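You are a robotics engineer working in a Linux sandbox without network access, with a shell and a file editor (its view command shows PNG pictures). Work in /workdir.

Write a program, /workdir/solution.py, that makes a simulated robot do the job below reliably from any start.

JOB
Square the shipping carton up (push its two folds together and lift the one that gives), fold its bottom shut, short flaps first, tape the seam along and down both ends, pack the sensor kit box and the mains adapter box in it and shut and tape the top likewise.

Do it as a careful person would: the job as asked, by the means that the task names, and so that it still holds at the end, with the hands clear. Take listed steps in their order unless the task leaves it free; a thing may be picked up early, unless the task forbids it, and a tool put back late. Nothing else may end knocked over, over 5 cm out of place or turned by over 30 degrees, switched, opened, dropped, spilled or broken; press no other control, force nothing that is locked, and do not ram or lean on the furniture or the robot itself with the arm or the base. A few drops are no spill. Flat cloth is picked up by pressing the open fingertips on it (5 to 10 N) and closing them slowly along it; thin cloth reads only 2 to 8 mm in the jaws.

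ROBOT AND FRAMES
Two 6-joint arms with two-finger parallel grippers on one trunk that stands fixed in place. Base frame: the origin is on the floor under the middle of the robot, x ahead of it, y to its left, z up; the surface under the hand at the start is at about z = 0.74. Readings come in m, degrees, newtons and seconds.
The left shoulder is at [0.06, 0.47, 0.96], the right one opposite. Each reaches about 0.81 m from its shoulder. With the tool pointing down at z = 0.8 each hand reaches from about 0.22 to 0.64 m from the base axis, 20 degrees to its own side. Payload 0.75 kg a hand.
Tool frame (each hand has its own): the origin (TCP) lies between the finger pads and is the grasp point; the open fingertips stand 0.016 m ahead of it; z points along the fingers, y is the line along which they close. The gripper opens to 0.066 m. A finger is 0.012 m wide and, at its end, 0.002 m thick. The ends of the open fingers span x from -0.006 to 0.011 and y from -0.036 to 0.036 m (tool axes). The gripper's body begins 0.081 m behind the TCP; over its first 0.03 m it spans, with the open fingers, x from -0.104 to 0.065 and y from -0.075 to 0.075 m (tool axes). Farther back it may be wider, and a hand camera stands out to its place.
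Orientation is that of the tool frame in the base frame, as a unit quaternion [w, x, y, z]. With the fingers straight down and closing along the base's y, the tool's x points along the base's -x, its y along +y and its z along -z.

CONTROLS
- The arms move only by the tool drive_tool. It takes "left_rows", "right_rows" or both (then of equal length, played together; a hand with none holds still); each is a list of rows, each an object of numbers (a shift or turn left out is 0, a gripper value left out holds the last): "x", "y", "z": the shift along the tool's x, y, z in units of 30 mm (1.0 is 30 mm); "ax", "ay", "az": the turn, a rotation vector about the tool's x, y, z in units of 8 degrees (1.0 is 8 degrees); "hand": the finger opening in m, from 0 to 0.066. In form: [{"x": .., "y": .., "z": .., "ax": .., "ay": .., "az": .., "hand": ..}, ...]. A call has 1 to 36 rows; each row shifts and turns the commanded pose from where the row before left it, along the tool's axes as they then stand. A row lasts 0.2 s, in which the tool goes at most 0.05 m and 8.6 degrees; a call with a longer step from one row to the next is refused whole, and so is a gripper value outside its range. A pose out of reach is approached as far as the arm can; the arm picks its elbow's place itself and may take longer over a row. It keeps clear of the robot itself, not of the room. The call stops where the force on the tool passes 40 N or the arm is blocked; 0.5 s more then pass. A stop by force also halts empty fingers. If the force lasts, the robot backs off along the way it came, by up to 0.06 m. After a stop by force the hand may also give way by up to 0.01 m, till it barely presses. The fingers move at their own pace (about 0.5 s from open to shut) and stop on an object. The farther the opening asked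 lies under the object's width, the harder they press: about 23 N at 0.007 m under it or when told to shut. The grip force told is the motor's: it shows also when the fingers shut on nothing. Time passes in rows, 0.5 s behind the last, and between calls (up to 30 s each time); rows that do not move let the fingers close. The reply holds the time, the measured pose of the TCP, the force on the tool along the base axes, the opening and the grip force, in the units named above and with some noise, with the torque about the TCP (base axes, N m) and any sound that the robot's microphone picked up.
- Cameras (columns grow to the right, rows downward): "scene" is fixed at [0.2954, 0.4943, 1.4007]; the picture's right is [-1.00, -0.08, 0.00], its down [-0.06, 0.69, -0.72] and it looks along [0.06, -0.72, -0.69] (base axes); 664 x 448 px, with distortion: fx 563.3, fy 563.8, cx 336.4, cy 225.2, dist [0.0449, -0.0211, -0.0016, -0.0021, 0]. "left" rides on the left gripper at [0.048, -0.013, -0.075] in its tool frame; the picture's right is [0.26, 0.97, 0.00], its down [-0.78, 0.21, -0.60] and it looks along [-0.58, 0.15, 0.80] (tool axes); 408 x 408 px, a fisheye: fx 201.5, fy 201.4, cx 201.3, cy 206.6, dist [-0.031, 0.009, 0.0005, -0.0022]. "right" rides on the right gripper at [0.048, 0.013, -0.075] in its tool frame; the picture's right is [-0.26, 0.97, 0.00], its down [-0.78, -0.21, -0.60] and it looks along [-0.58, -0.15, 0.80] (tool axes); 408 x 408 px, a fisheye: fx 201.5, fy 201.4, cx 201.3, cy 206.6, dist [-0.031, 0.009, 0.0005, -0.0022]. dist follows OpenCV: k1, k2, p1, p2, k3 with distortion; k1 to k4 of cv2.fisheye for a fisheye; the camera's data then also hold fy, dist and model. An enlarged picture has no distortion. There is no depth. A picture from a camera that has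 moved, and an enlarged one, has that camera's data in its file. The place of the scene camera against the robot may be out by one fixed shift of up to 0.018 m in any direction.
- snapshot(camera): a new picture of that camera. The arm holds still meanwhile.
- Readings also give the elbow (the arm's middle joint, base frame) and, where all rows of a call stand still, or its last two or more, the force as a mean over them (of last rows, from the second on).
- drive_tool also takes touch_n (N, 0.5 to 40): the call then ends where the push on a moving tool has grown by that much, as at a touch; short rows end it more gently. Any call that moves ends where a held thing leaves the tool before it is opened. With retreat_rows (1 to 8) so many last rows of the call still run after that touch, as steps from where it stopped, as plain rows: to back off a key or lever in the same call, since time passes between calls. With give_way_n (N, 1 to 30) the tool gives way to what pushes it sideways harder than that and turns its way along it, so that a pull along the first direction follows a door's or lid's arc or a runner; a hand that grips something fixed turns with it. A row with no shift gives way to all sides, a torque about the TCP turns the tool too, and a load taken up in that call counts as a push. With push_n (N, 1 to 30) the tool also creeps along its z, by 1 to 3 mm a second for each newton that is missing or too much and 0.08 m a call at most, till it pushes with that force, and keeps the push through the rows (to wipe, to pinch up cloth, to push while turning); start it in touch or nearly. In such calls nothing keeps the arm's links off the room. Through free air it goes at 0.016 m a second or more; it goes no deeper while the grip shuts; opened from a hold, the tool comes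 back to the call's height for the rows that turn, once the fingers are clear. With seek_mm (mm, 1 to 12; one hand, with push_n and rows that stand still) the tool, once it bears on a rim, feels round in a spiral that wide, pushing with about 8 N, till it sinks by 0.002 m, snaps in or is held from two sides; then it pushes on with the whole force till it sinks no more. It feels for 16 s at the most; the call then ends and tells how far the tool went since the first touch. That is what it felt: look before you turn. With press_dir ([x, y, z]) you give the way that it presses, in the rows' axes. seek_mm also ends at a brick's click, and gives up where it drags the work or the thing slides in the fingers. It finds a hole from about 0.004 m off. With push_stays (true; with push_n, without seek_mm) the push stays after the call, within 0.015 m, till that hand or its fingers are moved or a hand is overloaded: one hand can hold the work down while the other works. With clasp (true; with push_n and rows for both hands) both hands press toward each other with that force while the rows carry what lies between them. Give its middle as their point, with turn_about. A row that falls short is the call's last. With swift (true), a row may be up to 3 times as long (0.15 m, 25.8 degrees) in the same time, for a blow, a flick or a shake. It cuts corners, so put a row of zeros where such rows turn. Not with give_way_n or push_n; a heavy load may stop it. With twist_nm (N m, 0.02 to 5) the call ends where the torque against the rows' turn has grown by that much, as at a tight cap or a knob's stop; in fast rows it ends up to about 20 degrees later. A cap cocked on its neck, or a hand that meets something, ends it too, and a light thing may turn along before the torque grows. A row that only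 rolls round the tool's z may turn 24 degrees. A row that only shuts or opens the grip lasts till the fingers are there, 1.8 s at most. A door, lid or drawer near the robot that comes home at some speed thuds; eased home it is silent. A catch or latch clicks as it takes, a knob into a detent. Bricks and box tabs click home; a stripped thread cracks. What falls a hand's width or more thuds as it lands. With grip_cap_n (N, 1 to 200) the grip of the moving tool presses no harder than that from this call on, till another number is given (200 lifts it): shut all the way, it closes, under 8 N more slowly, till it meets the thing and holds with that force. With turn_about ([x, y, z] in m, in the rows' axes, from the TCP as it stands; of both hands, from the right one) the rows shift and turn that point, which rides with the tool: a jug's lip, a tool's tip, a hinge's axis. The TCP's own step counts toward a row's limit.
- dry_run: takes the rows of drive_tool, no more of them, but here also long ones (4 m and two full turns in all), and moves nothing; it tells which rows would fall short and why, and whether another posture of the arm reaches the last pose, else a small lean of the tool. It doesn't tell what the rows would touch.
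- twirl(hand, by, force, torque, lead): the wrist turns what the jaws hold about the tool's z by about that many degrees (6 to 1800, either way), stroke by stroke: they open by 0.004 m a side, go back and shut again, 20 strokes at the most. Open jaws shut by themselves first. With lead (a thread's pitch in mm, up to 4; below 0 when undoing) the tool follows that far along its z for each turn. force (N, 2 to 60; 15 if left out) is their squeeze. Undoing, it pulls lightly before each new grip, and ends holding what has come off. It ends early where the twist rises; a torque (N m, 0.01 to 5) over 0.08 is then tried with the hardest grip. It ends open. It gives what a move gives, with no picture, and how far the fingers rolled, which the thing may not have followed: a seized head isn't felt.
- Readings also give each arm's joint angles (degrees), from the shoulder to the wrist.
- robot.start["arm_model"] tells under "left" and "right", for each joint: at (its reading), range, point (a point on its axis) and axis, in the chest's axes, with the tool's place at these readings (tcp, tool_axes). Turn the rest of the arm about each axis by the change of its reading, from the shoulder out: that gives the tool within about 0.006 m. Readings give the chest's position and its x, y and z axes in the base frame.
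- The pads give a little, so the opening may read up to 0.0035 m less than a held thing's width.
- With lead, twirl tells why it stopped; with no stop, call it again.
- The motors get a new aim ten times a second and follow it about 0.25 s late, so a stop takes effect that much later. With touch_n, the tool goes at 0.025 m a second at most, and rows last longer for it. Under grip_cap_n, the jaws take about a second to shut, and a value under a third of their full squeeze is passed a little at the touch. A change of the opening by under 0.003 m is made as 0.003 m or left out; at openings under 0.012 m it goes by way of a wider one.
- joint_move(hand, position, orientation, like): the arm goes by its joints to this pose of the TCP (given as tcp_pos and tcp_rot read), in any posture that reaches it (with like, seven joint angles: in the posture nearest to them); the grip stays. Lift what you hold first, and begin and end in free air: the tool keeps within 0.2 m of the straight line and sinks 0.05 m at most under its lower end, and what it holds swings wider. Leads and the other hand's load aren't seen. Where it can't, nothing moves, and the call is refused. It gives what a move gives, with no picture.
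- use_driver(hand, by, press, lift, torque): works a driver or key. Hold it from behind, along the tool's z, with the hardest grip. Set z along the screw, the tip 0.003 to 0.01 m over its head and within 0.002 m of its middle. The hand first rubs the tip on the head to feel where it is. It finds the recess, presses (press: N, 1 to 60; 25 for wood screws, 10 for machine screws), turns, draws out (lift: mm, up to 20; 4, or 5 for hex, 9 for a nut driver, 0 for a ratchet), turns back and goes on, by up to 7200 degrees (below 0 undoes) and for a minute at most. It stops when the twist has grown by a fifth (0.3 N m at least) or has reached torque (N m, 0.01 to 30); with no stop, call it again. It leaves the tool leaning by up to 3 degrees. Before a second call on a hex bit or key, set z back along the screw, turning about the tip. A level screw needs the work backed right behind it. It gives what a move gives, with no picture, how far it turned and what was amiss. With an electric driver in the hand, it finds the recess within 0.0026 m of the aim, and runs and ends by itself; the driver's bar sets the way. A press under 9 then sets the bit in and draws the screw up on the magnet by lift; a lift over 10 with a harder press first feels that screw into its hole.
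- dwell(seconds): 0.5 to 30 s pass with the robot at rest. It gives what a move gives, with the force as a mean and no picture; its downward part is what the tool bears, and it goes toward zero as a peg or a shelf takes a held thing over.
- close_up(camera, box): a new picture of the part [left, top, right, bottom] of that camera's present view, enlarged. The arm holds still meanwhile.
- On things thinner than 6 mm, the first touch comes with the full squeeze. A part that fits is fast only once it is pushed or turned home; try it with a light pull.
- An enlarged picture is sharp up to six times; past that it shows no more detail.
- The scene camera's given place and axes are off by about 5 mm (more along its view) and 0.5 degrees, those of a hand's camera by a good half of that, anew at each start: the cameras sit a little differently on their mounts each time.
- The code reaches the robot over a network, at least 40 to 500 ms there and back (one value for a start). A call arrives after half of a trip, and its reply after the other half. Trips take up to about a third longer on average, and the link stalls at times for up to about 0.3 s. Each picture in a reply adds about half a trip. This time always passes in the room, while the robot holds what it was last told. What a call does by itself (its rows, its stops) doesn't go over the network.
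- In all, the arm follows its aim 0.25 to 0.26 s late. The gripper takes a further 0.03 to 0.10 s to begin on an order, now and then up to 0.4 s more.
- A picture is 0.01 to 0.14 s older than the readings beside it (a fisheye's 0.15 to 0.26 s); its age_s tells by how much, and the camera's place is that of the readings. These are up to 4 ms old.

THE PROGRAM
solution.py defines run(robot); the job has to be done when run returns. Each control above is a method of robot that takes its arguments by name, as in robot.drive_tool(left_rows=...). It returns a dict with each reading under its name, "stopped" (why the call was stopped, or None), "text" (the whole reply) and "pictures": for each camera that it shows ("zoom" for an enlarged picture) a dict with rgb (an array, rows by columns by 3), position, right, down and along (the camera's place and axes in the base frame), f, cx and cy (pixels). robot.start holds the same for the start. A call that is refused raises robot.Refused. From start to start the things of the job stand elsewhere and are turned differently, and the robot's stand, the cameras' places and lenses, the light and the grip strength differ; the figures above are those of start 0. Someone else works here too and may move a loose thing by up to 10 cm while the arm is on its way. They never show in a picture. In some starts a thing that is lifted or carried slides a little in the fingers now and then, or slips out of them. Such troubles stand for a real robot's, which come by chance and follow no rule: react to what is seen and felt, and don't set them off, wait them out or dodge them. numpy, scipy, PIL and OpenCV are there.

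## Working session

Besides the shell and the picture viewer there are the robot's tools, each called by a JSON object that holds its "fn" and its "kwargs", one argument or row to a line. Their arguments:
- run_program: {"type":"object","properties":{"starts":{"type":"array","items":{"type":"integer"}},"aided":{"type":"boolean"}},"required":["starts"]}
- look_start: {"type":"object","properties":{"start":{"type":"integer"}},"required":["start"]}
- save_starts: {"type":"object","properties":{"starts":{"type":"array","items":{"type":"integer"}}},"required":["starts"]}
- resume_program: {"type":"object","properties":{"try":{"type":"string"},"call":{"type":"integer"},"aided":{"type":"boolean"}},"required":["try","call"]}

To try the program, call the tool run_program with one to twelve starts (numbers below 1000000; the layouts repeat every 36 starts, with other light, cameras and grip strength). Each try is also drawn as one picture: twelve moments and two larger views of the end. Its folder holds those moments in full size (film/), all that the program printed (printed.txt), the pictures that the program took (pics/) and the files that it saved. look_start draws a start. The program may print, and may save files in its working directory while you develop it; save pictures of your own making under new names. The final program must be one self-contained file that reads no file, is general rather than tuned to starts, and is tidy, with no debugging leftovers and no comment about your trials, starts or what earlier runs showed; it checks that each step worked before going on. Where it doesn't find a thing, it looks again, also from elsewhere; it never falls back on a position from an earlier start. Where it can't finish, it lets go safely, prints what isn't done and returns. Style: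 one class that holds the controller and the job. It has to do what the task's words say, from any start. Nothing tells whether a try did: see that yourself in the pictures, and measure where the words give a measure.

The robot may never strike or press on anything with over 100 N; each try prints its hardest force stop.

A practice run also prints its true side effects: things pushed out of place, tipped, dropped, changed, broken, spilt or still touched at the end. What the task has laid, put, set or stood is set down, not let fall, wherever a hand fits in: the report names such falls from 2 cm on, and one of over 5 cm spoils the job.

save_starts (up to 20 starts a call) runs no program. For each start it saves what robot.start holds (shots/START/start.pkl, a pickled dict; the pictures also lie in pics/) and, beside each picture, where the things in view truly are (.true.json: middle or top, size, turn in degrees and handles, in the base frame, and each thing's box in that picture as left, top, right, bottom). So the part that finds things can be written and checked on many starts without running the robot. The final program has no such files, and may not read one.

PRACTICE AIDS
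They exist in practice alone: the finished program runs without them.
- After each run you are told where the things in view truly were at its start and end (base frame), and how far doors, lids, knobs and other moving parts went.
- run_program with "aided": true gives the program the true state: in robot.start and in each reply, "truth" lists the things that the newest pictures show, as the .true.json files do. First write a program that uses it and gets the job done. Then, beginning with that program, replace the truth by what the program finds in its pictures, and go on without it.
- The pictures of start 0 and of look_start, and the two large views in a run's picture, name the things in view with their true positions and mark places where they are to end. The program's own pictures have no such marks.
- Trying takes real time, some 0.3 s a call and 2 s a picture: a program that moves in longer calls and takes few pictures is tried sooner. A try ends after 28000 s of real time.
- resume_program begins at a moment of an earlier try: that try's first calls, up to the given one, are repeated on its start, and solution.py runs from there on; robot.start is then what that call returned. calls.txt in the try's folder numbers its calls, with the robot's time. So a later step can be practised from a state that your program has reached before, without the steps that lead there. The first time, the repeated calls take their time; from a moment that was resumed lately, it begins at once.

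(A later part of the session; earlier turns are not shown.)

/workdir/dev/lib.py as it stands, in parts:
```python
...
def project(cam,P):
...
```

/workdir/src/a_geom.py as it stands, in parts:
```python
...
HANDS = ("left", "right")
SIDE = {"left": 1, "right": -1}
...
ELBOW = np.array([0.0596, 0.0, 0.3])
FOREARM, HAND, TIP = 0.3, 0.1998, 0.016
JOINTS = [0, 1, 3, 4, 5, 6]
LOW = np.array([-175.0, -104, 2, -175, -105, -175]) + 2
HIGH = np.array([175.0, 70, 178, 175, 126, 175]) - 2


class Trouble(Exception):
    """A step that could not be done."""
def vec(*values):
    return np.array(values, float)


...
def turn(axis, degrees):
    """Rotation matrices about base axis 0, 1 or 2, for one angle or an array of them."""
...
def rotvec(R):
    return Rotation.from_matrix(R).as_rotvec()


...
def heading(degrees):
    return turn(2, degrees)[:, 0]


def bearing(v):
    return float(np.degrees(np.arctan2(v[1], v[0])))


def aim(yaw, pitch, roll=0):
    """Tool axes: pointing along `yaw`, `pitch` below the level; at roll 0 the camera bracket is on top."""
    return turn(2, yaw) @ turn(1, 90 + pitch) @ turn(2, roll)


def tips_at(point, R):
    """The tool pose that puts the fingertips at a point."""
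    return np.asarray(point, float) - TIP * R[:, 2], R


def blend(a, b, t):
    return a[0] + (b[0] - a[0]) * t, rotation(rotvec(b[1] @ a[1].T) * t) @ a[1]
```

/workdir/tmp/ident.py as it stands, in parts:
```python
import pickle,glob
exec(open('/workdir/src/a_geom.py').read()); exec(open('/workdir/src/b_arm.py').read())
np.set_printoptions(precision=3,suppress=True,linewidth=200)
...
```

View /workdir/tmp/m0.png

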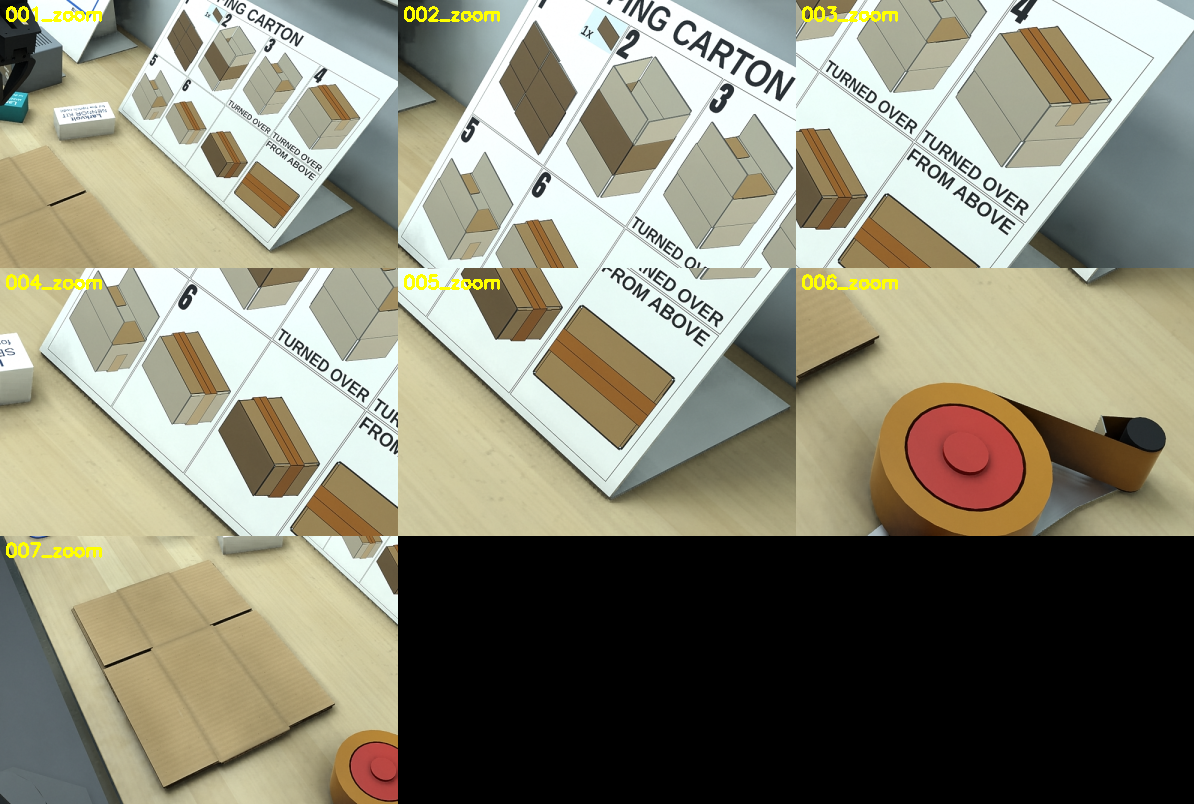

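View /workdir/tmp/m1.png

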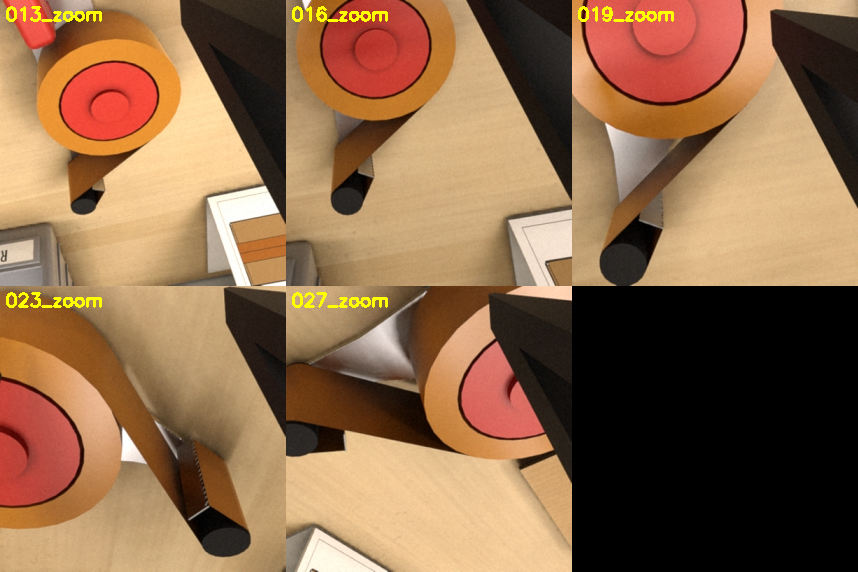

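View /workdir/tmp/m.png

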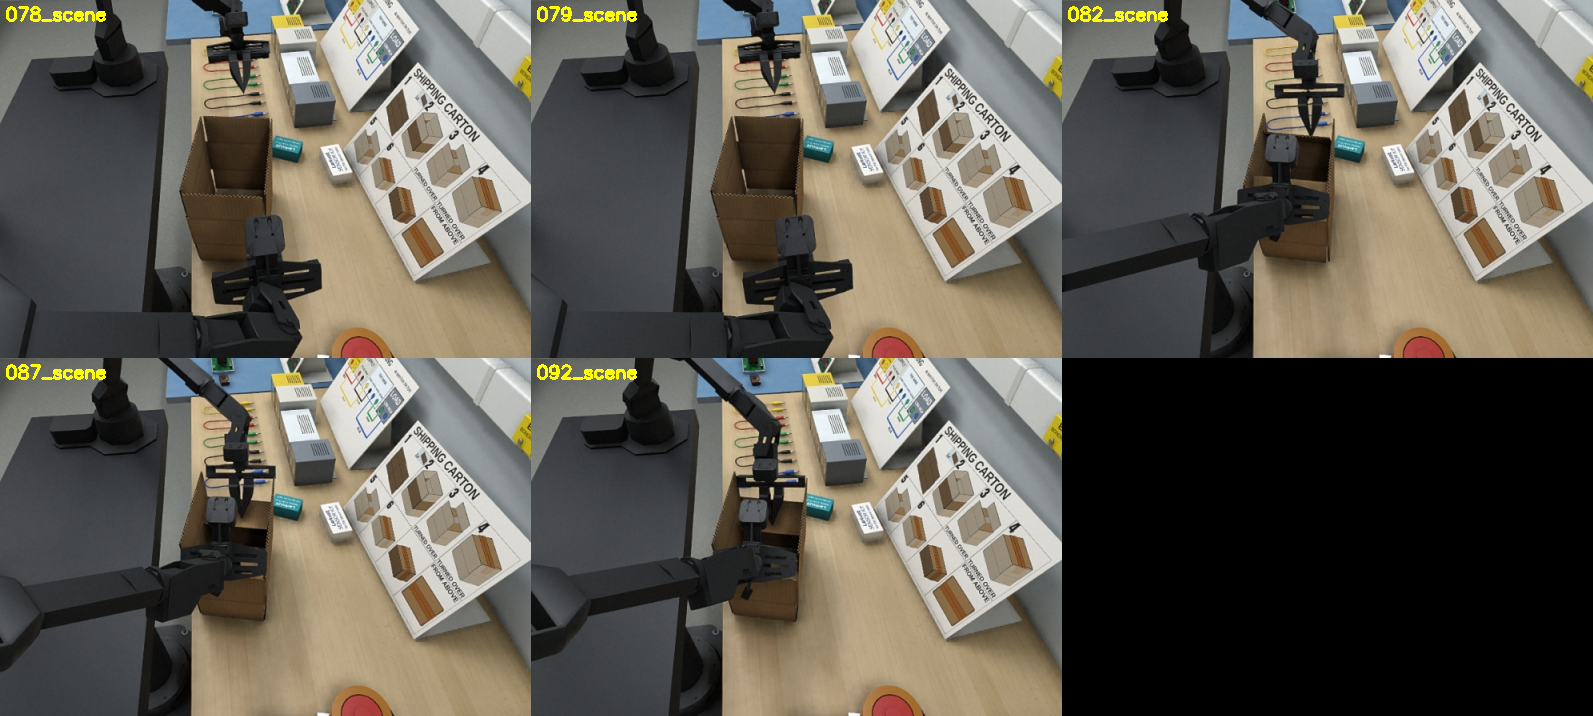

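```bash
cd /workdir; python3 - <<'E'
import re
s=open('src/a_geom.py').read()
s=s.replace('''HIGH = np.array([175.0, 70, 178, 175, 126, 175]) - 2
''','''HIGH = np.array([175.0, 70, 178, 175, 126, 175]) - 2
STIFFNESS = np.array([43.0, 265, 227, 78, 37, 10.4])
TABLE = 0.74
''')
s+='''

def block(centre, size, R=np.eye(3)):
    """A cuboid to keep clear of."""
    return np.asarray(centre, float), np.asarray(size, float) / 2, R


def gap_to(solid, points):
    centre, half, R = solid
    d = np.abs((points - centre) @ R) - half
    return np.linalg.norm(np.maximum(d, 0), axis=-1) + np.minimum(d.max(axis=-1), 0)
'''
open('src/a_geom.py','w').write(s)
E
cat > src/b_arm.py <<'E'
class Arms:
    def __init__(self, robot):
        self.robot = robot
        self.state = robot.start
        self.shoulder = {h: vec(0.06, 0.47 * SIDE[h], 0.96) for h in HANDS}
        self.command = {h: self.pose(h) for h in HANDS}
        self.target = {h: self.joints(h) for h in HANDS}
        self.bias = {h: np.zeros(6) for h in HANDS}
        self.push = {h: np.zeros(3) for h in HANDS}
        self.load = {h: np.zeros((0, 4)) for h in HANDS}
        self.solids = {"platform": block((-0.13, 0, 0.63), (0.6, 1.6, 0.4))}
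        self.random = np.random.default_rng(0)

    # ---- readings

    def call(self, name, **arguments):
        reply = getattr(self.robot, name)(**arguments)
        if "left_tcp_pos" in reply:
            self.state = reply
        return reply

    def pose(self, hand):
        w, x, y, z = self.state[hand + "_tcp_rot"]
        return np.array(self.state[hand + "_tcp_pos"], float), Rotation.from_quat([x, y, z, w]).as_matrix()

    def tips(self, hand):
        p, R = self.pose(hand)
        return p + TIP * R[:, 2]

    def joints(self, hand):
        return np.array(self.state[hand + "_joint angles"], float)[JOINTS]

    def opening(self, hand):
        return self.state[hand + "_grip_width"]

    def goal(self, hand):
        return self.forward(hand, self.target[hand])

    # ---- kinematics

    def links(self, hand, q):
        """Elbow, wrist, TCP, tool axes and joint axes for one set of joint angles or an array of them."""
        q = np.asarray(q, float)
        s = -SIDE[hand]
        R1 = turn(2, s * q[..., 0])
        R2 = R1 @ turn(1, q[..., 1])
        R3 = R2 @ turn(1, q[..., 2])
        R4 = R3 @ turn(2, s * q[..., 3])
        R = R4 @ turn(1, q[..., 4]) @ turn(2, s * q[..., 5])
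        elbow = self.shoulder[hand] + R2 @ ELBOW
        wrist = elbow + FOREARM * R3[..., 2]
        axes = [s * R1[..., 2], R1[..., 1], R1[..., 1], s * R3[..., 2], R4[..., 1], s * R[..., 2]]
        return elbow, wrist, wrist + HAND * R[..., 2], R, axes

    def forward(self, hand, q):
        return self.links(hand, q)[2:4]

    def yielding(self, hand, q, force):
        """How far the soft joints give (degrees) when the fingertips press with a force."""
        elbow, wrist, tcp, R, axes = self.links(hand, q)
        pivots = np.array([self.shoulder[hand]] * 2 + [elbow] + [wrist] * 3)
        return np.degrees(np.cross(axes, tcp + TIP * R[:, 2] - pivots) @ force / STIFFNESS)

    def inverse(self, hand, pose, bend):
        """Joint angles for a pose with the wrist bent to the side `bend` (+1 or -1); None if out of reach."""
        p, R = pose
        s = -SIDE[hand]
        w = p - HAND * R[:, 2] - self.shoulder[hand]
        upper, lean = np.linalg.norm(ELBOW), np.arctan2(ELBOW[0], ELBOW[2])
        c = (w @ w - upper ** 2 - FOREARM ** 2) / (2 * upper * FOREARM)
        if abs(c) > 0.975:
            return None
        e = np.arccos(c)
        q2 = np.arctan2(np.hypot(w[0], w[1]), w[2]) - np.arctan2(FOREARM * np.sin(e), upper + FOREARM * c) - lean
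        M = (turn(2, bearing(w)) @ turn(1, np.degrees(q2 + e + lean))).T @ R
        q = np.degrees([s * np.arctan2(w[1], w[0]), q2, e + lean,
                        s * np.arctan2(bend * M[1, 2], bend * M[0, 2]),
                        bend * np.arccos(np.clip(M[2, 2], -1, 1)),
                        s * np.arctan2(bend * M[2, 1], -bend * M[2, 0])])
        return q if np.all(q >= LOW) and np.all(q <= HIGH) else None

    def follow(self, hand, poses, bend):
        """Joint angles along a row of close poses; None if the wrist would jump or a pose is out of reach."""
        path = []
        for pose in poses:
            q = self.inverse(hand, pose, bend)
            if q is None or abs(q[4]) < 8 or (path and np.abs(q - path[-1]).max() > 60):
                return None
            path.append(q)
        return np.array(path)

    def posture(self, hand, poses):
        """The wrist bend in which the arm can go through all the poses with most to spare, and that spare."""
        best = None, -1
        for bend in (1, -1):
            path = self.follow(hand, between(poses), bend)
            if path is not None:
                spare = min((path - LOW).min(), (HIGH - path).min(), np.abs(path[:, 4]).min() - 8)
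                if spare > best[1]:
                    best = bend, spare
        return best

    # ---- keeping clear

    def spheres(self, hand, q, width=None):
        """Balls that cover the hand, its load and the arm: centres (..., n, 3) and radii."""
        y = (self.opening(hand) if width is None else width) / 2
        fingers = [(0, s * (y + out), z, r) for s in (-1, 1)
                   for out, z, r in ((0.001, 0.009, 0.007), (0.004, -0.008, 0.011), (0.008, -0.03, 0.017),
                                     (0.012, -0.058, 0.024))]
        body = [(0, -0.056, -0.092, 0.021), (0, 0.056, -0.092, 0.021), (0, 0, -0.1, 0.035),
                (0.047, -0.013 * SIDE[hand], -0.088, 0.02), (-0.08, 0, -0.1, 0.028), (-0.05, 0, -0.125, 0.028),
                (0, 0, -0.15, 0.035)]
        local = np.vstack([fingers, body, self.load[hand]])
        elbow, wrist, tcp, R, _ = self.links(hand, q)
        tool = tcp[..., None, :] + np.einsum("...ij,nj->...ni", R, local[:, :3])
        arm = [wrist + (elbow - wrist) * t for t in np.linspace(0, 1, 6)]
        arm += [elbow + (self.shoulder[hand] - elbow) * t for t in (0.25, 0.5, 0.75, 1)]
        return np.concatenate([tool, np.stack(arm, -2)], -2), np.r_[local[:, 3], [0.038] * 6, [0.05] * 4]

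    def clearance(self, hand, q, ignore=(), width=None, other=True):
        """The least distance of the arm at each set of joint angles from the known things and from the robot."""
        points, radii = self.spheres(hand, q, width)
        gaps = [(points[..., :-2, 2] - TABLE - radii[:-2]).min(-1)]
        gaps += [(gap_to(solid, points) - radii).min(-1) for name, solid in self.solids.items() if name not in ignore]
        pairs = [(points[..., 8:-10, :], radii[8:-10], points[..., -8:, :], radii[-8:] - 0.02)]
        if other:
            mate = HANDS[hand == "left"]
            pairs.append((points, radii, *self.spheres(mate, self.target[mate])))
        for a, ra, b, rb in pairs:
            apart = np.linalg.norm(a[..., :, None, :] - b[..., None, :, :], axis=-1) - ra[:, None] - rb
            gaps.append(apart.min((-1, -2)))
        return np.min(gaps, axis=0)

    def route(self, hand, end):
        """Corners in joint space from where the arm is to `end`, clear of everything known."""
        start = self.target[hand]
        weight = vec(1.0, 1.0, 0.8, 0.4, 0.5, 0.25)
        ends = self.clearance(hand, np.array([start, end]))

        def free(a, b):
            q = np.linspace(a, b, int(np.abs((b - a) * weight).max() / 1.5) + 2)
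            need = 0.03
            for at, gap in zip((start, end), ends):
                need = np.minimum(need, gap - 0.002 + 0.001 * np.linalg.norm((q - at) * weight, axis=1))
            return np.all(self.clearance(hand, q) >= need)

        if free(start, end):
            return [start, end]
        trees = [[(start, None)], [(end, None)]]
        for attempt in range(1500):
            mine, theirs = trees[attempt % 2], trees[1 - attempt % 2]
            base = mine[self.random.integers(len(mine))][0]
            q = base + self.random.normal(0, 12, 6) / weight + vec(0, -6, -3, 0, 0, 0)
            q = np.clip(q, np.maximum(LOW, vec(-40, -70, 20, -175, -105, -175)), HIGH)
            near = min(mine, key=lambda node: np.linalg.norm((node[0] - q) * weight))
            if not free(near[0], q):
                continue
            mine.append((q, near))
            near = min(theirs, key=lambda node: np.linalg.norm((node[0] - q) * weight))
            if free(q, near[0]):
                halves = []
                for node in (mine[-1], near)[::1 - 2 * (attempt % 2)]:
                    halves.append([])
                    while node:
                        halves[-1].append(node[0])
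                        node = node[1]
                corners = halves[0][::-1] + halves[1]
                for _ in range(40):
                    i = self.random.integers(1, len(corners) - 1) if len(corners) > 2 else 0
                    for share in (1, 0.5, 0.2) if i else ():
                        q = corners[i] + share * ((corners[i - 1] + corners[i + 1]) / 2 - corners[i])
                        if free(corners[i - 1], q) and free(q, corners[i + 1]):
                            corners[i:i + 1] = [] if share == 1 else [q]
                            break
                return corners
        raise Trouble(f"no clear way for the {hand} arm")

    # ---- moving

    def play(self, paths, grip=None, push=None, **options):
        """Run joint paths of equal length. `push` gives the force that a hand is to press with by the end."""
        count = len(next(iter(paths.values())))
        poses = {}
        for h, path in paths.items():
            forces = np.linspace(self.push[h], (push or {}).get(h, self.push[h]), count + 1)[1:]
            aims = [q + self.bias[h] + self.yielding(h, q, f) for q, f in zip(path, forces)]
            poses[h] = [self.command[h]] + list(zip(*self.forward(h, np.clip(aims, LOW - 1.5, HIGH + 1.5))))
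            self.target[h], self.push[h] = path[-1], forces[-1]
        rows = {h: [] for h in paths}
        for i in range(count):
            parts = max(steps(poses[h][i], poses[h][i + 1], 0.048, 8.4) for h in paths)
            for h in paths:
                for k in range(parts):
                    (p0, R0), (p, R) = (blend(poses[h][i], poses[h][i + 1], t / parts) for t in (k, k + 1))
                    step = np.r_[R0.T @ (p - p0) / 0.03, np.degrees(rotvec(R0.T @ R)) / 8]
                    rows[h].append(dict(zip(("x", "y", "z", "ax", "ay", "az"), step.tolist())))
        for h in paths:
            self.command[h] = poses[h][-1]
            if grip and h in grip:
                rows[h][0]["hand"] = float(grip[h])
        for first in range(0, len(rows[h]), 36):
            reply = self.call("drive_tool", **{h + "_rows": rows[h][first:first + 36] for h in rows}, **options)
            if reply["stopped"] or "out of reach" in reply["text"]:
                for h in paths:
                    self.command[h], self.target[h] = self.pose(h), self.joints(h)
                    self.bias[h], self.push[h] = np.zeros(6), np.zeros(3)
                raise Trouble(f"the arm stopped: {reply['stopped'] or 'out of reach'}")

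    def go(self, pace=0.025, grip=None, push=None, **ways):
        """Move each named hand in straight lines through a pose or a list of poses, `pace` m a row."""
        ways = {h: [self.goal(h)] + ([way] if isinstance(way, tuple) else list(way)) for h, way in ways.items()}
        poses = {h: [way[0]] for h, way in ways.items()}
        for i in range(max(map(len, ways.values())) - 1):
            legs = {h: (way[min(i, len(way) - 1)], way[min(i + 1, len(way) - 1)]) for h, way in ways.items()}
            parts = max(steps(*leg, pace, min(7, 400 * pace)) for leg in legs.values())
            for h, leg in legs.items():
                poses[h] += [blend(*leg, (k + 1) / parts) for k in range(parts)]
        paths = {h: self.follow(h, poses[h][1:], np.sign(self.target[h][4])) for h in ways}
        if any(path is None for path in paths.values()):
            raise Trouble("a move lies out of reach")
        self.play(paths, grip, push)

    def travel(self, hand, pose, bend=None, grip=None):
        """Take a hand through free air to a pose, changing the arm's posture if need be."""
        options = [q for b in ((bend,) if bend else (1, -1)) if (q := self.inverse(hand, pose, b)) is not None]
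        if not options:
            raise Trouble(f"the {hand} hand can't reach")
        self.swing(hand, min(options, key=lambda q: np.abs(q - self.target[hand]).sum()), grip)

    def swing(self, hand, end, grip=None):
        corners, path = self.route(hand, end), []
        for a, b in zip(corners, corners[1:]):
            fine = list(zip(*self.forward(hand, np.linspace(a, b, 21))))
            parts = max(20 * max(steps(p, q, 0.04, 7.5, whole=False) for p, q in zip(fine, fine[1:])),
                        np.abs(b - a).max() / 8)
            path += list(np.linspace(a, b, int(parts) + 2)[1:])
        self.bias[hand] = np.zeros(6)
        self.play({hand: path}, None if grip is None else {hand: grip}, {hand: np.zeros(3)})

    def settle(self, *hands, within=0.002):
        """Take out what the soft joints lag behind their aim, in free air."""
        for _ in range(4):
            off = [h for h in hands if np.linalg.norm(self.pose(h)[0] - self.goal(h)[0]) > within]
            if not off:
                break
            for h in off:
                self.bias[h] = np.clip(self.bias[h] + 0.8 * (self.target[h] - self.joints(h)), -3, 3)
            self.play({h: [self.target[h]] * 2 for h in off})

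    def grip(self, **widths):
        self.call("drive_tool", **{h + "_rows": [{"hand": float(w)}] for h, w in widths.items()})
E
cat >> src/a_geom.py <<'E'


def steps(a, b, shift, degrees, whole=True):
    """How many steps of at most this shift and turn lead from one pose to another."""
    angle = np.degrees(np.arccos(np.clip((np.sum(a[1] * b[1]) - 1) / 2, -1, 1)))
    count = max(np.linalg.norm(b[0] - a[0]) / shift, angle / degrees)
    return max(1, int(np.ceil(count))) if whole else count


def between(poses):
    """The poses with others filled in between them."""
    filled = [poses[0]]
    for a, b in zip(poses, poses[1:]):
        parts = steps(a, b, 0.04, 12)
        filled += [blend(a, b, (k + 1) / parts) for k in range(parts)]
    return filled
E
cat > dev/harness.py <<'E'
# dev-only helpers, exec'd after the src files
import pickle,glob,os,sys,time
np.set_printoptions(precision=4,suppress=True,linewidth=220)
class DevMixin:
    def dev_init(s,src=None):
        s._truth={}; s._log=[]; s._marks={}; s._note(s.robot.start)
        if src:
            f=glob.glob(f'/workdir/runs/{src}*/marks.pkl')
            if f:
                M=pickle.load(open(f[0],'rb')); t=min(M,key=lambda k:abs(k-s.robot.start['time_s']))
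                print('restored',M[t]['_name'],t,s.robot.start['time_s']); s.__dict__.update(pickle.loads(M[t]['d'])); s._marks={k:v for k,v in M.items() if k<=t}
            else:
                L=pickle.load(open(glob.glob(f'/workdir/runs/{src}*/cmd.pkl')[0],'rb'))
                s.command=dict(L[max(k for k in L if k<=s.robot.start['time_s']+0.05)]); s._n=0
    _n=0
    def _note(s,r):
        for t in r.get('truth',[]) or []: s._truth[t['name']]=t
    def call(s,name,**k):
        s._n+=1
        r=super().call(name,**k); s._note(r)
        if name=='drive_tool':
            for h in HANDS:
                q=s.inverse(h,s.command[h],np.sign(s.target[h][4]))
                if q is not None: s._log.append((h,q,s.joints(h),r[h+'_force'],r[h+'_wrist_torque']))
        ex=[l for l in r['text'].split('\n') if not l.startswith(('time_s','left_','right_','chest','left joints allow','right joints allow','stops so far')) and name not in ('close_up','snapshot','dry_run')]
        if ex: print(f'  !![{s._n}]',' / '.join(ex)[:400])
        return r
    def mark(s,name):
        d={k:v for k,v in s.__dict__.items() if k not in('robot','state','_marks','_log')}
        s._marks[s.state['time_s']]={'_name':name,'d':pickle.dumps(d)}
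        pickle.dump(s._marks,open('marks.pkl','wb')); pickle.dump(s._log,open('log.pkl','wb')); print(f'== MARK {name} call {s._n} t={s.state["time_s"]}')
    def show(s,tag='',hs=HANDS):
        for h in ([hs] if isinstance(hs,str) else hs):
            p,R=s.pose(h); pc,Rc=s.goal(h)
            print(f"[{s._n}] {tag} {h[0]} tip={s.tips(h).round(3)} dp={((p-pc)*1000).round()} dR={np.degrees(rotvec(R@Rc.T)).round()} F={np.round(s.state[h+'_force'])} w={s.opening(h)} q={s.joints(h).round()}")
    def T(s,k): return s._truth['shipping carton '+k] if 'shipping carton '+k in s._truth else s._truth[k]
    def tbox(s):
        W={k:vec(*s.T(k+' wall')['centre']) for k in('left','right')}
        return (W['left']+W['right'])/2,bearing(W['right']-W['left'])
    def fl(s,tag='',snap=True):
        if snap: s.call('snapshot',camera='scene')
        g=lambda k:s._truth.get('shipping carton '+k,{}).get('now',-99)
        c,y=s.tbox()
        print(f"[{s._n}] {tag} wall {g('left wall'):.0f} bot L{g('left bottom flap'):.0f} R{g('right bottom flap'):.0f} F{g('front bottom flap'):.0f} B{g('back bottom flap'):.0f} top L{g('left top flap'):.0f} R{g('right top flap'):.0f} F{g('front top flap'):.0f} B{g('back top flap'):.0f} c={c.round(3)} yaw={y:.0f} tilt={s._truth['shipping carton']['tilt']}")
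    def zoom(s,P,half=70,cam='scene'):
        sys.path.insert(0,'/workdir/dev'); import lib
        if cam!='scene' or not hasattr(s,'_scene'):
            c=s.call('snapshot',camera=cam)['pictures'][cam]
            if cam=='scene': s._scene=c
        else: c=s._scene
        H,W=c['rgb'].shape[:2]; u=lib.project(c,np.array(P))[0]; hx=half*W/H
        u=np.clip(u,[hx,half],[W-1-hx,H-1-half])
        return s.call('close_up',camera=cam,box=[int(b) for b in (u[0]-hx,u[1]-half,u[0]+hx,u[1]+half)])['pictures']['zoom']
E
cat > solution.py <<'E'
for f in ('src/a_geom','src/b_arm','dev/harness'): exec(open(f'/workdir/{f}.py').read())
class D(DevMixin,Arms): pass
def run(robot):
    d=D(robot); d.dev_init('023'); d.fl(); d.show()
    c,yaw=d.tbox(); c[2]=0.9125
    t=heading(yaw+180); w=np.cross(Z,t)   # t toward left; w toward robot
    d.solids['carton']=block((c[0],c[1],0.866),(0.215,0.155,0.252),turn(2,yaw))
    R=aim(-45,80)
    for h,s in (('left',-1),('right',1)):
        R=aim(bearing(c-d.shoulder[h]),75)
        P=lambda a,z: tips_at(c+s*w*a+Z*z,R)
        print(h,d.posture(h,[P(0.12,0.12),P(0.12,0.05),P(0.03,0.0)]))
    d.travel('right',tips_at(vec(0.35,-0.3,1.08),aim(30,75)))
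    h='left'; s=-1; R=aim(bearing(c-d.shoulder[h]),75)
    P=lambda a,z: tips_at(c+s*w*a+Z*z,R)
    d.travel(h,P(0.115,0.12),1); d.go(left=P(0.115,0.055)); d.settle(h); d.show('pre',h); d.mark('pre')
    for a,z in ((0.07,0.055),(0.055,0.055),(0.04,0.05),(0.025,0.035),(0.02,0.008)):
        d.go(0.008,left=P(a,z)); d.show(f'{a}',h); d.fl()
    d.go(left=P(0.02,0.12)); d.fl(); d.mark('end')
E
```

```text
(no output)
```

{"fn": "resume_program", "kwargs": {
  "try": "023_start9",
  "call": 67,
  "aided": true
}}

```text
start 9: the program crashed; ended at 169 s after 2 calls; force stops 0; side effects: none; picture: runs/026_start9/film.png
truly, at the start (base frame, m): sensor kit box middle [0.631, 0.087, 0.76], turned 86.0 degrees; shipping carton inside top [0.406, -0.058, 0.818], turned -90.0 degrees; mains adapter box middle [0.5, 0.184, 0.76], turned 149.0 degrees; shipping carton back bottom flap middle [0.36, -0.208, 0.751], turned to 0.0 degrees (shut 90.0, open 0.0); shipping carton left bottom flap middle [0.366, -0.028, 0.748], turned to 0.0 degrees (shut 90.0, open 0.0); shipping carton front bottom flap middle [0.361, -0.058, 0.742], turned to 0.0 degrees (shut 90.0, open 0.0); blue patch lead middle [0.363, 0.322, 0.743]; shipping carton right bottom flap middle [0.364, -0.238, 0.744], turned to -0.0 degrees (shut 90.0, open 0.0); shipping carton back wall middle [0.449, -0.209, 0.751], turned to 178.0 degrees (shut 90.0, open 0.0); shipping carton left wall middle [0.45, -0.029, 0.748], turned to 2.0 degrees (shut 90.0, open 0.0); blue patch plug middle [0.472, 0.298, 0.746], turned -90.0 degrees; shipping carton right wall middle [0.449, -0.239, 0.744], turned to 2.0 degrees (shut 90.0, open 0.0); blue patch plug middle [0.472, 0.346, 0.746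], turned -90.0 degrees; shipping carton left top flap middle [0.535, -0.029, 0.748], turned to 0.0 degrees (shut 90.0, open 0.0); shipping carton back top flap middle [0.538, -0.209, 0.751], turned to 0.0 degrees (shut 90.0, open 0.0); shipping carton front top flap middle [0.539, -0.059, 0.742], turned to 0.0 degrees (shut 90.0, open 0.0)
truly, at the end (base frame, m): shipping carton middle [0.296, -0.033, 0.866], turned -103.0 degrees; sensor kit box middle [0.646, 0.088, 0.76], turned 95.0 degrees; shipping carton inside top [0.371, -0.05, 0.911], turned -103.0 degrees; mains adapter box middle [0.523, 0.164, 0.76], turned 153.0 degrees; shipping carton left bottom flap middle [0.384, 0.016, 0.926], turned to 71.1 degrees (shut 90.0, open 0.0); shipping carton left wall middle [0.394, 0.051, 0.866], turned to 87.4 degrees (shut 90.0, open 0.0); shipping carton back bottom flap middle [0.445, -0.074, 0.955], turned to -1.5 degrees (shut 90.0, open 0.0); shipping carton front bottom flap middle [0.295, -0.033, 0.955], turned to -1.4 degrees (shut 90.0, open 0.0); shipping carton back wall middle [0.444, -0.073, 0.866], turned to 92.6 degrees (shut 90.0, open 0.0); shipping carton right bottom flap middle [0.356, -0.123, 0.925], turned to 71.5 degrees (shut 90.0, open 0.0); shipping carton left top flap middle [0.394, 0.051, 0.782], turned to 0.0 degrees (shut 90.0, open 0.0); shipping carton right wall middle [0.346, -0.158, 0.866], turned to 87.4 degrees (shut 90.0, open 0.0); shipping carton back top flap middle [0.443, -0.073, 0.778], turned to 1.8 degrees (shut 90.0, open 0.0); shipping carton front top flap middle [0.296, -0.033, 0.778], turned to 0.6 degrees (shut 90.0, open 0.0); shipping carton right top flap middle [0.346, -0.157, 0.782], turned to 0.4 degrees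 (shut 90.0, open 0.0); blue patch plug middle [0.472, 0.298, 0.746], turned -90.0 degrees
truly, parts that move: shipping carton back bottom flap turns from 90 (shut) to 0 (open) degrees: 0 at the start, -1.5 to 0 on the way, -1.5 at the end; shipping carton left bottom flap turns from 90 (shut) to 0 (open) degrees: 0 at the start, 0 to 71.1 on the way, 71.1 at the end; shipping carton front bottom flap turns from 90 (shut) to 0 (open) degrees: 0 at the start, -1.4 to 0 on the way, -1.4 at the end; shipping carton right bottom flap turns from 90 (shut) to 0 (open) degrees: -0 at the start, -0 to 71.5 on the way, 71.5 at the end; shipping carton back wall turns from 90 (shut) to 0 (open) degrees: 178 at the start, 92.6 to 178 on the way, 92.6 at the end; shipping carton left wall turns from 90 (shut) to 0 (open) degrees: 2 at the start, 2 to 87.4 on the way, 87.4 at the end; shipping carton right wall turns from 90 (shut) to 0 (open) degrees: 2 at the start, 2 to 87.4 on the way, 87.4 at the end; shipping carton left top flap turns from 90 (shut) to 0 (open) degrees: 0 at the start, 0 to 0 on the way, 0 at the end
[1]  wall 87 bot L71 R72 F-1 B-2 top L0 R0 F1 B2 c=[ 0.37  -0.054  0.866] yaw=-103 tilt=90
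[1]  l tip=[0.376 0.016 0.94 ] dp=[-0. -0. -0.] dR=[-0.  0.  0.] F=[ 4. -4. -1.] w=0.0 q=[  42.   26.   84. -133.  -56.   98.]
[1]  r tip=[ 0.349 -0.128  0.948] dp=[-0. -0. -1.] dR=[0. 0. 0.] F=[ 3.  2. -1.] w=0.0 q=[  36.    2.  119. -127.  -37.  100.]
left (None, -1)
right (1, np.float64(46.02354153549885))
Traceback (most recent call last):
  File "solution.py", line 16, in run
    d.travel(h,P(0.115,0.12),1); d.go(left=P(0.115,0.055)); d.settle(h); d.show('pre',h); d.mark('pre')
    ~~~~~~~~^^^^^^^^^^^^^^^^^^^
  File "<string>", line 228, in travel
<run_path>.Trouble: the left hand can't reach
```

```bash
cd /workdir; cat > solution.py <<'E'
for f in ('src/a_geom','src/b_arm','dev/harness'): exec(open(f'/workdir/{f}.py').read())
class D(DevMixin,Arms): pass
def run(robot):
    d=D(robot); d.dev_init('023'); d.fl(); d.show()
    c,yaw=d.tbox(); c[2]=0.9125
    t=heading(yaw+180); w=np.cross(Z,t)   # t toward left; w toward robot
    d.solids['carton']=block((c[0],c[1],0.866),(0.215,0.155,0.252),turn(2,yaw))
    d.go(left=tips_at(d.tips('left')+Z*0.1,d.goal('left')[1]),right=tips_at(d.tips('right')+Z*0.1,d.goal('right')[1]))
    d.travel('left',tips_at(vec(0.35,0.25,1.05),aim(-40,75)))
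    h='right'; s=1; R=aim(bearing(c-d.shoulder[h]),70)
    P=lambda a,z: tips_at(c+s*w*a+Z*z,R)
    d.travel(h,P(0.115,0.12),1); d.go(right=P(0.115,0.055)); d.settle(h); d.show('pre',h); d.mark('pre')
    for a,z in ((0.08,0.055),(0.07,0.055),(0.055,0.055),(0.04,0.05),(0.025,0.035),(0.02,0.008)):
        d.go(0.008,right=P(a,z)); d.show(f'{a}',h); d.fl()
    d.go(right=P(0.02,0.12)); d.fl(); d.mark('end')
E
```

```text
(no output)
```

{"fn": "resume_program", "kwargs": {
  "try": "023_start9",
  "call": 67,
  "aided": true
}}

```text
start 9: the program ran to its end; ended at 200 s after 23 calls; force stops 0; side effects: none; picture: runs/027_start9/film.png
truly, at the start (base frame, m): sensor kit box middle [0.631, 0.087, 0.76], turned 86.0 degrees; shipping carton inside top [0.406, -0.058, 0.818], turned -90.0 degrees; mains adapter box middle [0.5, 0.184, 0.76], turned 149.0 degrees; shipping carton back bottom flap middle [0.36, -0.208, 0.751], turned to 0.0 degrees (shut 90.0, open 0.0); shipping carton left bottom flap middle [0.366, -0.028, 0.748], turned to 0.0 degrees (shut 90.0, open 0.0); shipping carton front bottom flap middle [0.361, -0.058, 0.742], turned to 0.0 degrees (shut 90.0, open 0.0); blue patch lead middle [0.363, 0.322, 0.743]; shipping carton right bottom flap middle [0.364, -0.238, 0.744], turned to -0.0 degrees (shut 90.0, open 0.0); shipping carton back wall middle [0.449, -0.209, 0.751], turned to 178.0 degrees (shut 90.0, open 0.0); shipping carton left wall middle [0.45, -0.029, 0.748], turned to 2.0 degrees (shut 90.0, open 0.0); blue patch plug middle [0.472, 0.298, 0.746], turned -90.0 degrees; shipping carton right wall middle [0.449, -0.239, 0.744], turned to 2.0 degrees (shut 90.0, open 0.0); blue patch plug middle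 [0.472, 0.346, 0.746], turned -90.0 degrees; shipping carton left top flap middle [0.535, -0.029, 0.748], turned to 0.0 degrees (shut 90.0, open 0.0); shipping carton back top flap middle [0.538, -0.209, 0.751], turned to 0.0 degrees (shut 90.0, open 0.0); shipping carton front top flap middle [0.539, -0.059, 0.742], turned to 0.0 degrees (shut 90.0, open 0.0)
truly, at the end (base frame, m): shipping carton middle [0.368, -0.046, 0.866], turned -103.0 degrees; sensor kit box middle [0.646, 0.088, 0.76], turned 95.0 degrees; shipping carton inside top [0.443, -0.064, 0.911], turned -103.0 degrees; mains adapter box middle [0.523, 0.164, 0.76], turned 153.0 degrees; shipping carton front bottom flap middle [0.369, -0.047, 0.955], turned to 1.5 degrees (shut 90.0, open 0.0); shipping carton right bottom flap middle [0.427, -0.136, 0.926], turned to 71.2 degrees (shut 90.0, open 0.0); shipping carton left bottom flap middle [0.458, 0.002, 0.926], turned to 71.0 degrees (shut 90.0, open 0.0); shipping carton back bottom flap middle [0.517, -0.088, 0.955], turned to -1.4 degrees (shut 90.0, open 0.0); shipping carton right wall middle [0.418, -0.171, 0.866], turned to 87.8 degrees (shut 90.0, open 0.0); shipping carton left wall middle [0.467, 0.037, 0.866], turned to 87.8 degrees (shut 90.0, open 0.0); shipping carton back wall middle [0.516, -0.087, 0.866], turned to 92.2 degrees (shut 90.0, open 0.0); shipping carton front top flap middle [0.368, -0.046, 0.778], turned to 0.0 degrees (shut 90.0, open 0.0); shipping carton right top flap middle [0.417, -0.17, 0.782], turned to 0.4 degrees (shut 90.0, open 0.0); shipping carton left top flap middle [0.467, 0.037, 0.782], turned to 0.0 degrees (shut 90.0, open 0.0); blue patch lead middle [0.363, 0.322, 0.743]; shipping carton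 back top flap middle [0.515, -0.087, 0.778], turned to 2.0 degrees (shut 90.0, open 0.0)
truly, parts that move: shipping carton back bottom flap turns from 90 (shut) to 0 (open) degrees: 0 at the start, -1.5 to 0 on the way, -1.4 at the end; shipping carton left bottom flap turns from 90 (shut) to 0 (open) degrees: 0 at the start, 0 to 71.1 on the way, 71 at the end; shipping carton front bottom flap turns from 90 (shut) to 0 (open) degrees: 0 at the start, -1.4 to 1.7 on the way, 1.5 at the end; shipping carton right bottom flap turns from 90 (shut) to 0 (open) degrees: -0 at the start, -0 to 71.5 on the way, 71.2 at the end; shipping carton back wall turns from 90 (shut) to 0 (open) degrees: 178 at the start, 92.2 to 178 on the way, 92.2 at the end; shipping carton left wall turns from 90 (shut) to 0 (open) degrees: 2 at the start, 2 to 87.8 on the way, 87.8 at the end; shipping carton right wall turns from 90 (shut) to 0 (open) degrees: 2 at the start, 2 to 87.8 on the way, 87.8 at the end; shipping carton left top flap turns from 90 (shut) to 0 (open) degrees: 0 at the start, 0 to 0 on the way, 0 at the end
[1]  wall 87 bot L71 R72 F-1 B-2 top L0 R0 F1 B2 c=[ 0.37  -0.054  0.866] yaw=-103 tilt=90
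[1]  l tip=[0.376 0.016 0.94 ] dp=[-0. -0. -0.] dR=[-0.  0.  0.] F=[ 4. -4. -1.] w=0.0 q=[  42.   26.   84. -133.  -56.   98.]
[1]  r tip=[ 0.349 -0.128  0.948] dp=[-0. -0. -1.] dR=[0. 0. 0.] F=[ 3.  2. -1.] w=0.0 q=[  36.    2.  119. -127.  -37.  100.]
[9] pre r tip=[ 0.256 -0.029  0.966] dp=[-2. -1. -1.] dR=[-0.  1. -0.] F=[ 0.  1. -2.] w=0.0 q=[68. 12. 92. -6. 57. 17.]
== MARK pre call 9 t=183.6
[10] 0.08 r tip=[ 0.285 -0.035  0.976] dp=[-7. -0.  8.] dR=[ 1. -0.  0.] F=[-4. -5. -2.] w=0.0 q=[64. 12. 90. -4. 57. 12.]
[11]  wall 87 bot L71 R72 F-0 B-2 top L0 R0 F1 B2 c=[ 0.37  -0.054  0.867] yaw=-103 tilt=90
[12] 0.07 r tip=[ 0.294 -0.036  0.976] dp=[-8.  1.  9.] dR=[1. 0. 0.] F=[-4. -5. -1.] w=0.0 q=[63. 12. 89. -3. 58. 10.]
[13]  wall 87 bot L71 R71 F0 B-2 top L0 R0 F0 B2 c=[ 0.379 -0.054  0.866] yaw=-103 tilt=90
[14] 0.055 r tip=[ 0.309 -0.039  0.976] dp=[-7.  1.  9.] dR=[ 1. -0.  0.] F=[-4. -5. -1.] w=0.0 q=[61. 13. 88. -2. 58.  8.]
[15]  wall 88 bot L71 R71 F1 B-1 top L0 R0 F0 B2 c=[ 0.393 -0.058  0.866] yaw=-104 tilt=90
[16] 0.04 r tip=[ 0.325 -0.043  0.971] dp=[-6.  1.  9.] dR=[1. 0. 0.] F=[-3. -3. -0.] w=0.0 q=[59. 14. 88. -2. 57.  6.]
[17]  wall 88 bot L71 R71 F1 B-1 top L0 R0 F0 B2 c=[ 0.41  -0.061  0.867] yaw=-104 tilt=90
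[18] 0.025 r tip=[ 0.34  -0.043  0.96 ] dp=[-6.  4. 12.] dR=[ 2. -0.  0.] F=[-2. -1.  2.] w=0.0 q=[57. 16. 88. -1. 55.  4.]
[19]  wall 88 bot L71 R71 F2 B-1 top L0 R0 F0 B2 c=[ 0.428 -0.064  0.866] yaw=-104 tilt=90
[20] 0.02 r tip=[ 0.346 -0.043  0.937] dp=[-5.  6. 16.] dR=[ 2. -1.  0.] F=[-1.  1.  5.] w=0.0 q=[56. 18. 90. -1. 50.  3.]
[21]  wall 88 bot L71 R71 F2 B-1 top L0 R0 F0 B2 c=[ 0.442 -0.067  0.866] yaw=-104 tilt=90
[23]  wall 88 bot L71 R71 F2 B-1 top L0 R0 F0 B2 c=[ 0.442 -0.067  0.866] yaw=-103 tilt=90
== MARK end call 23 t=198.8
```

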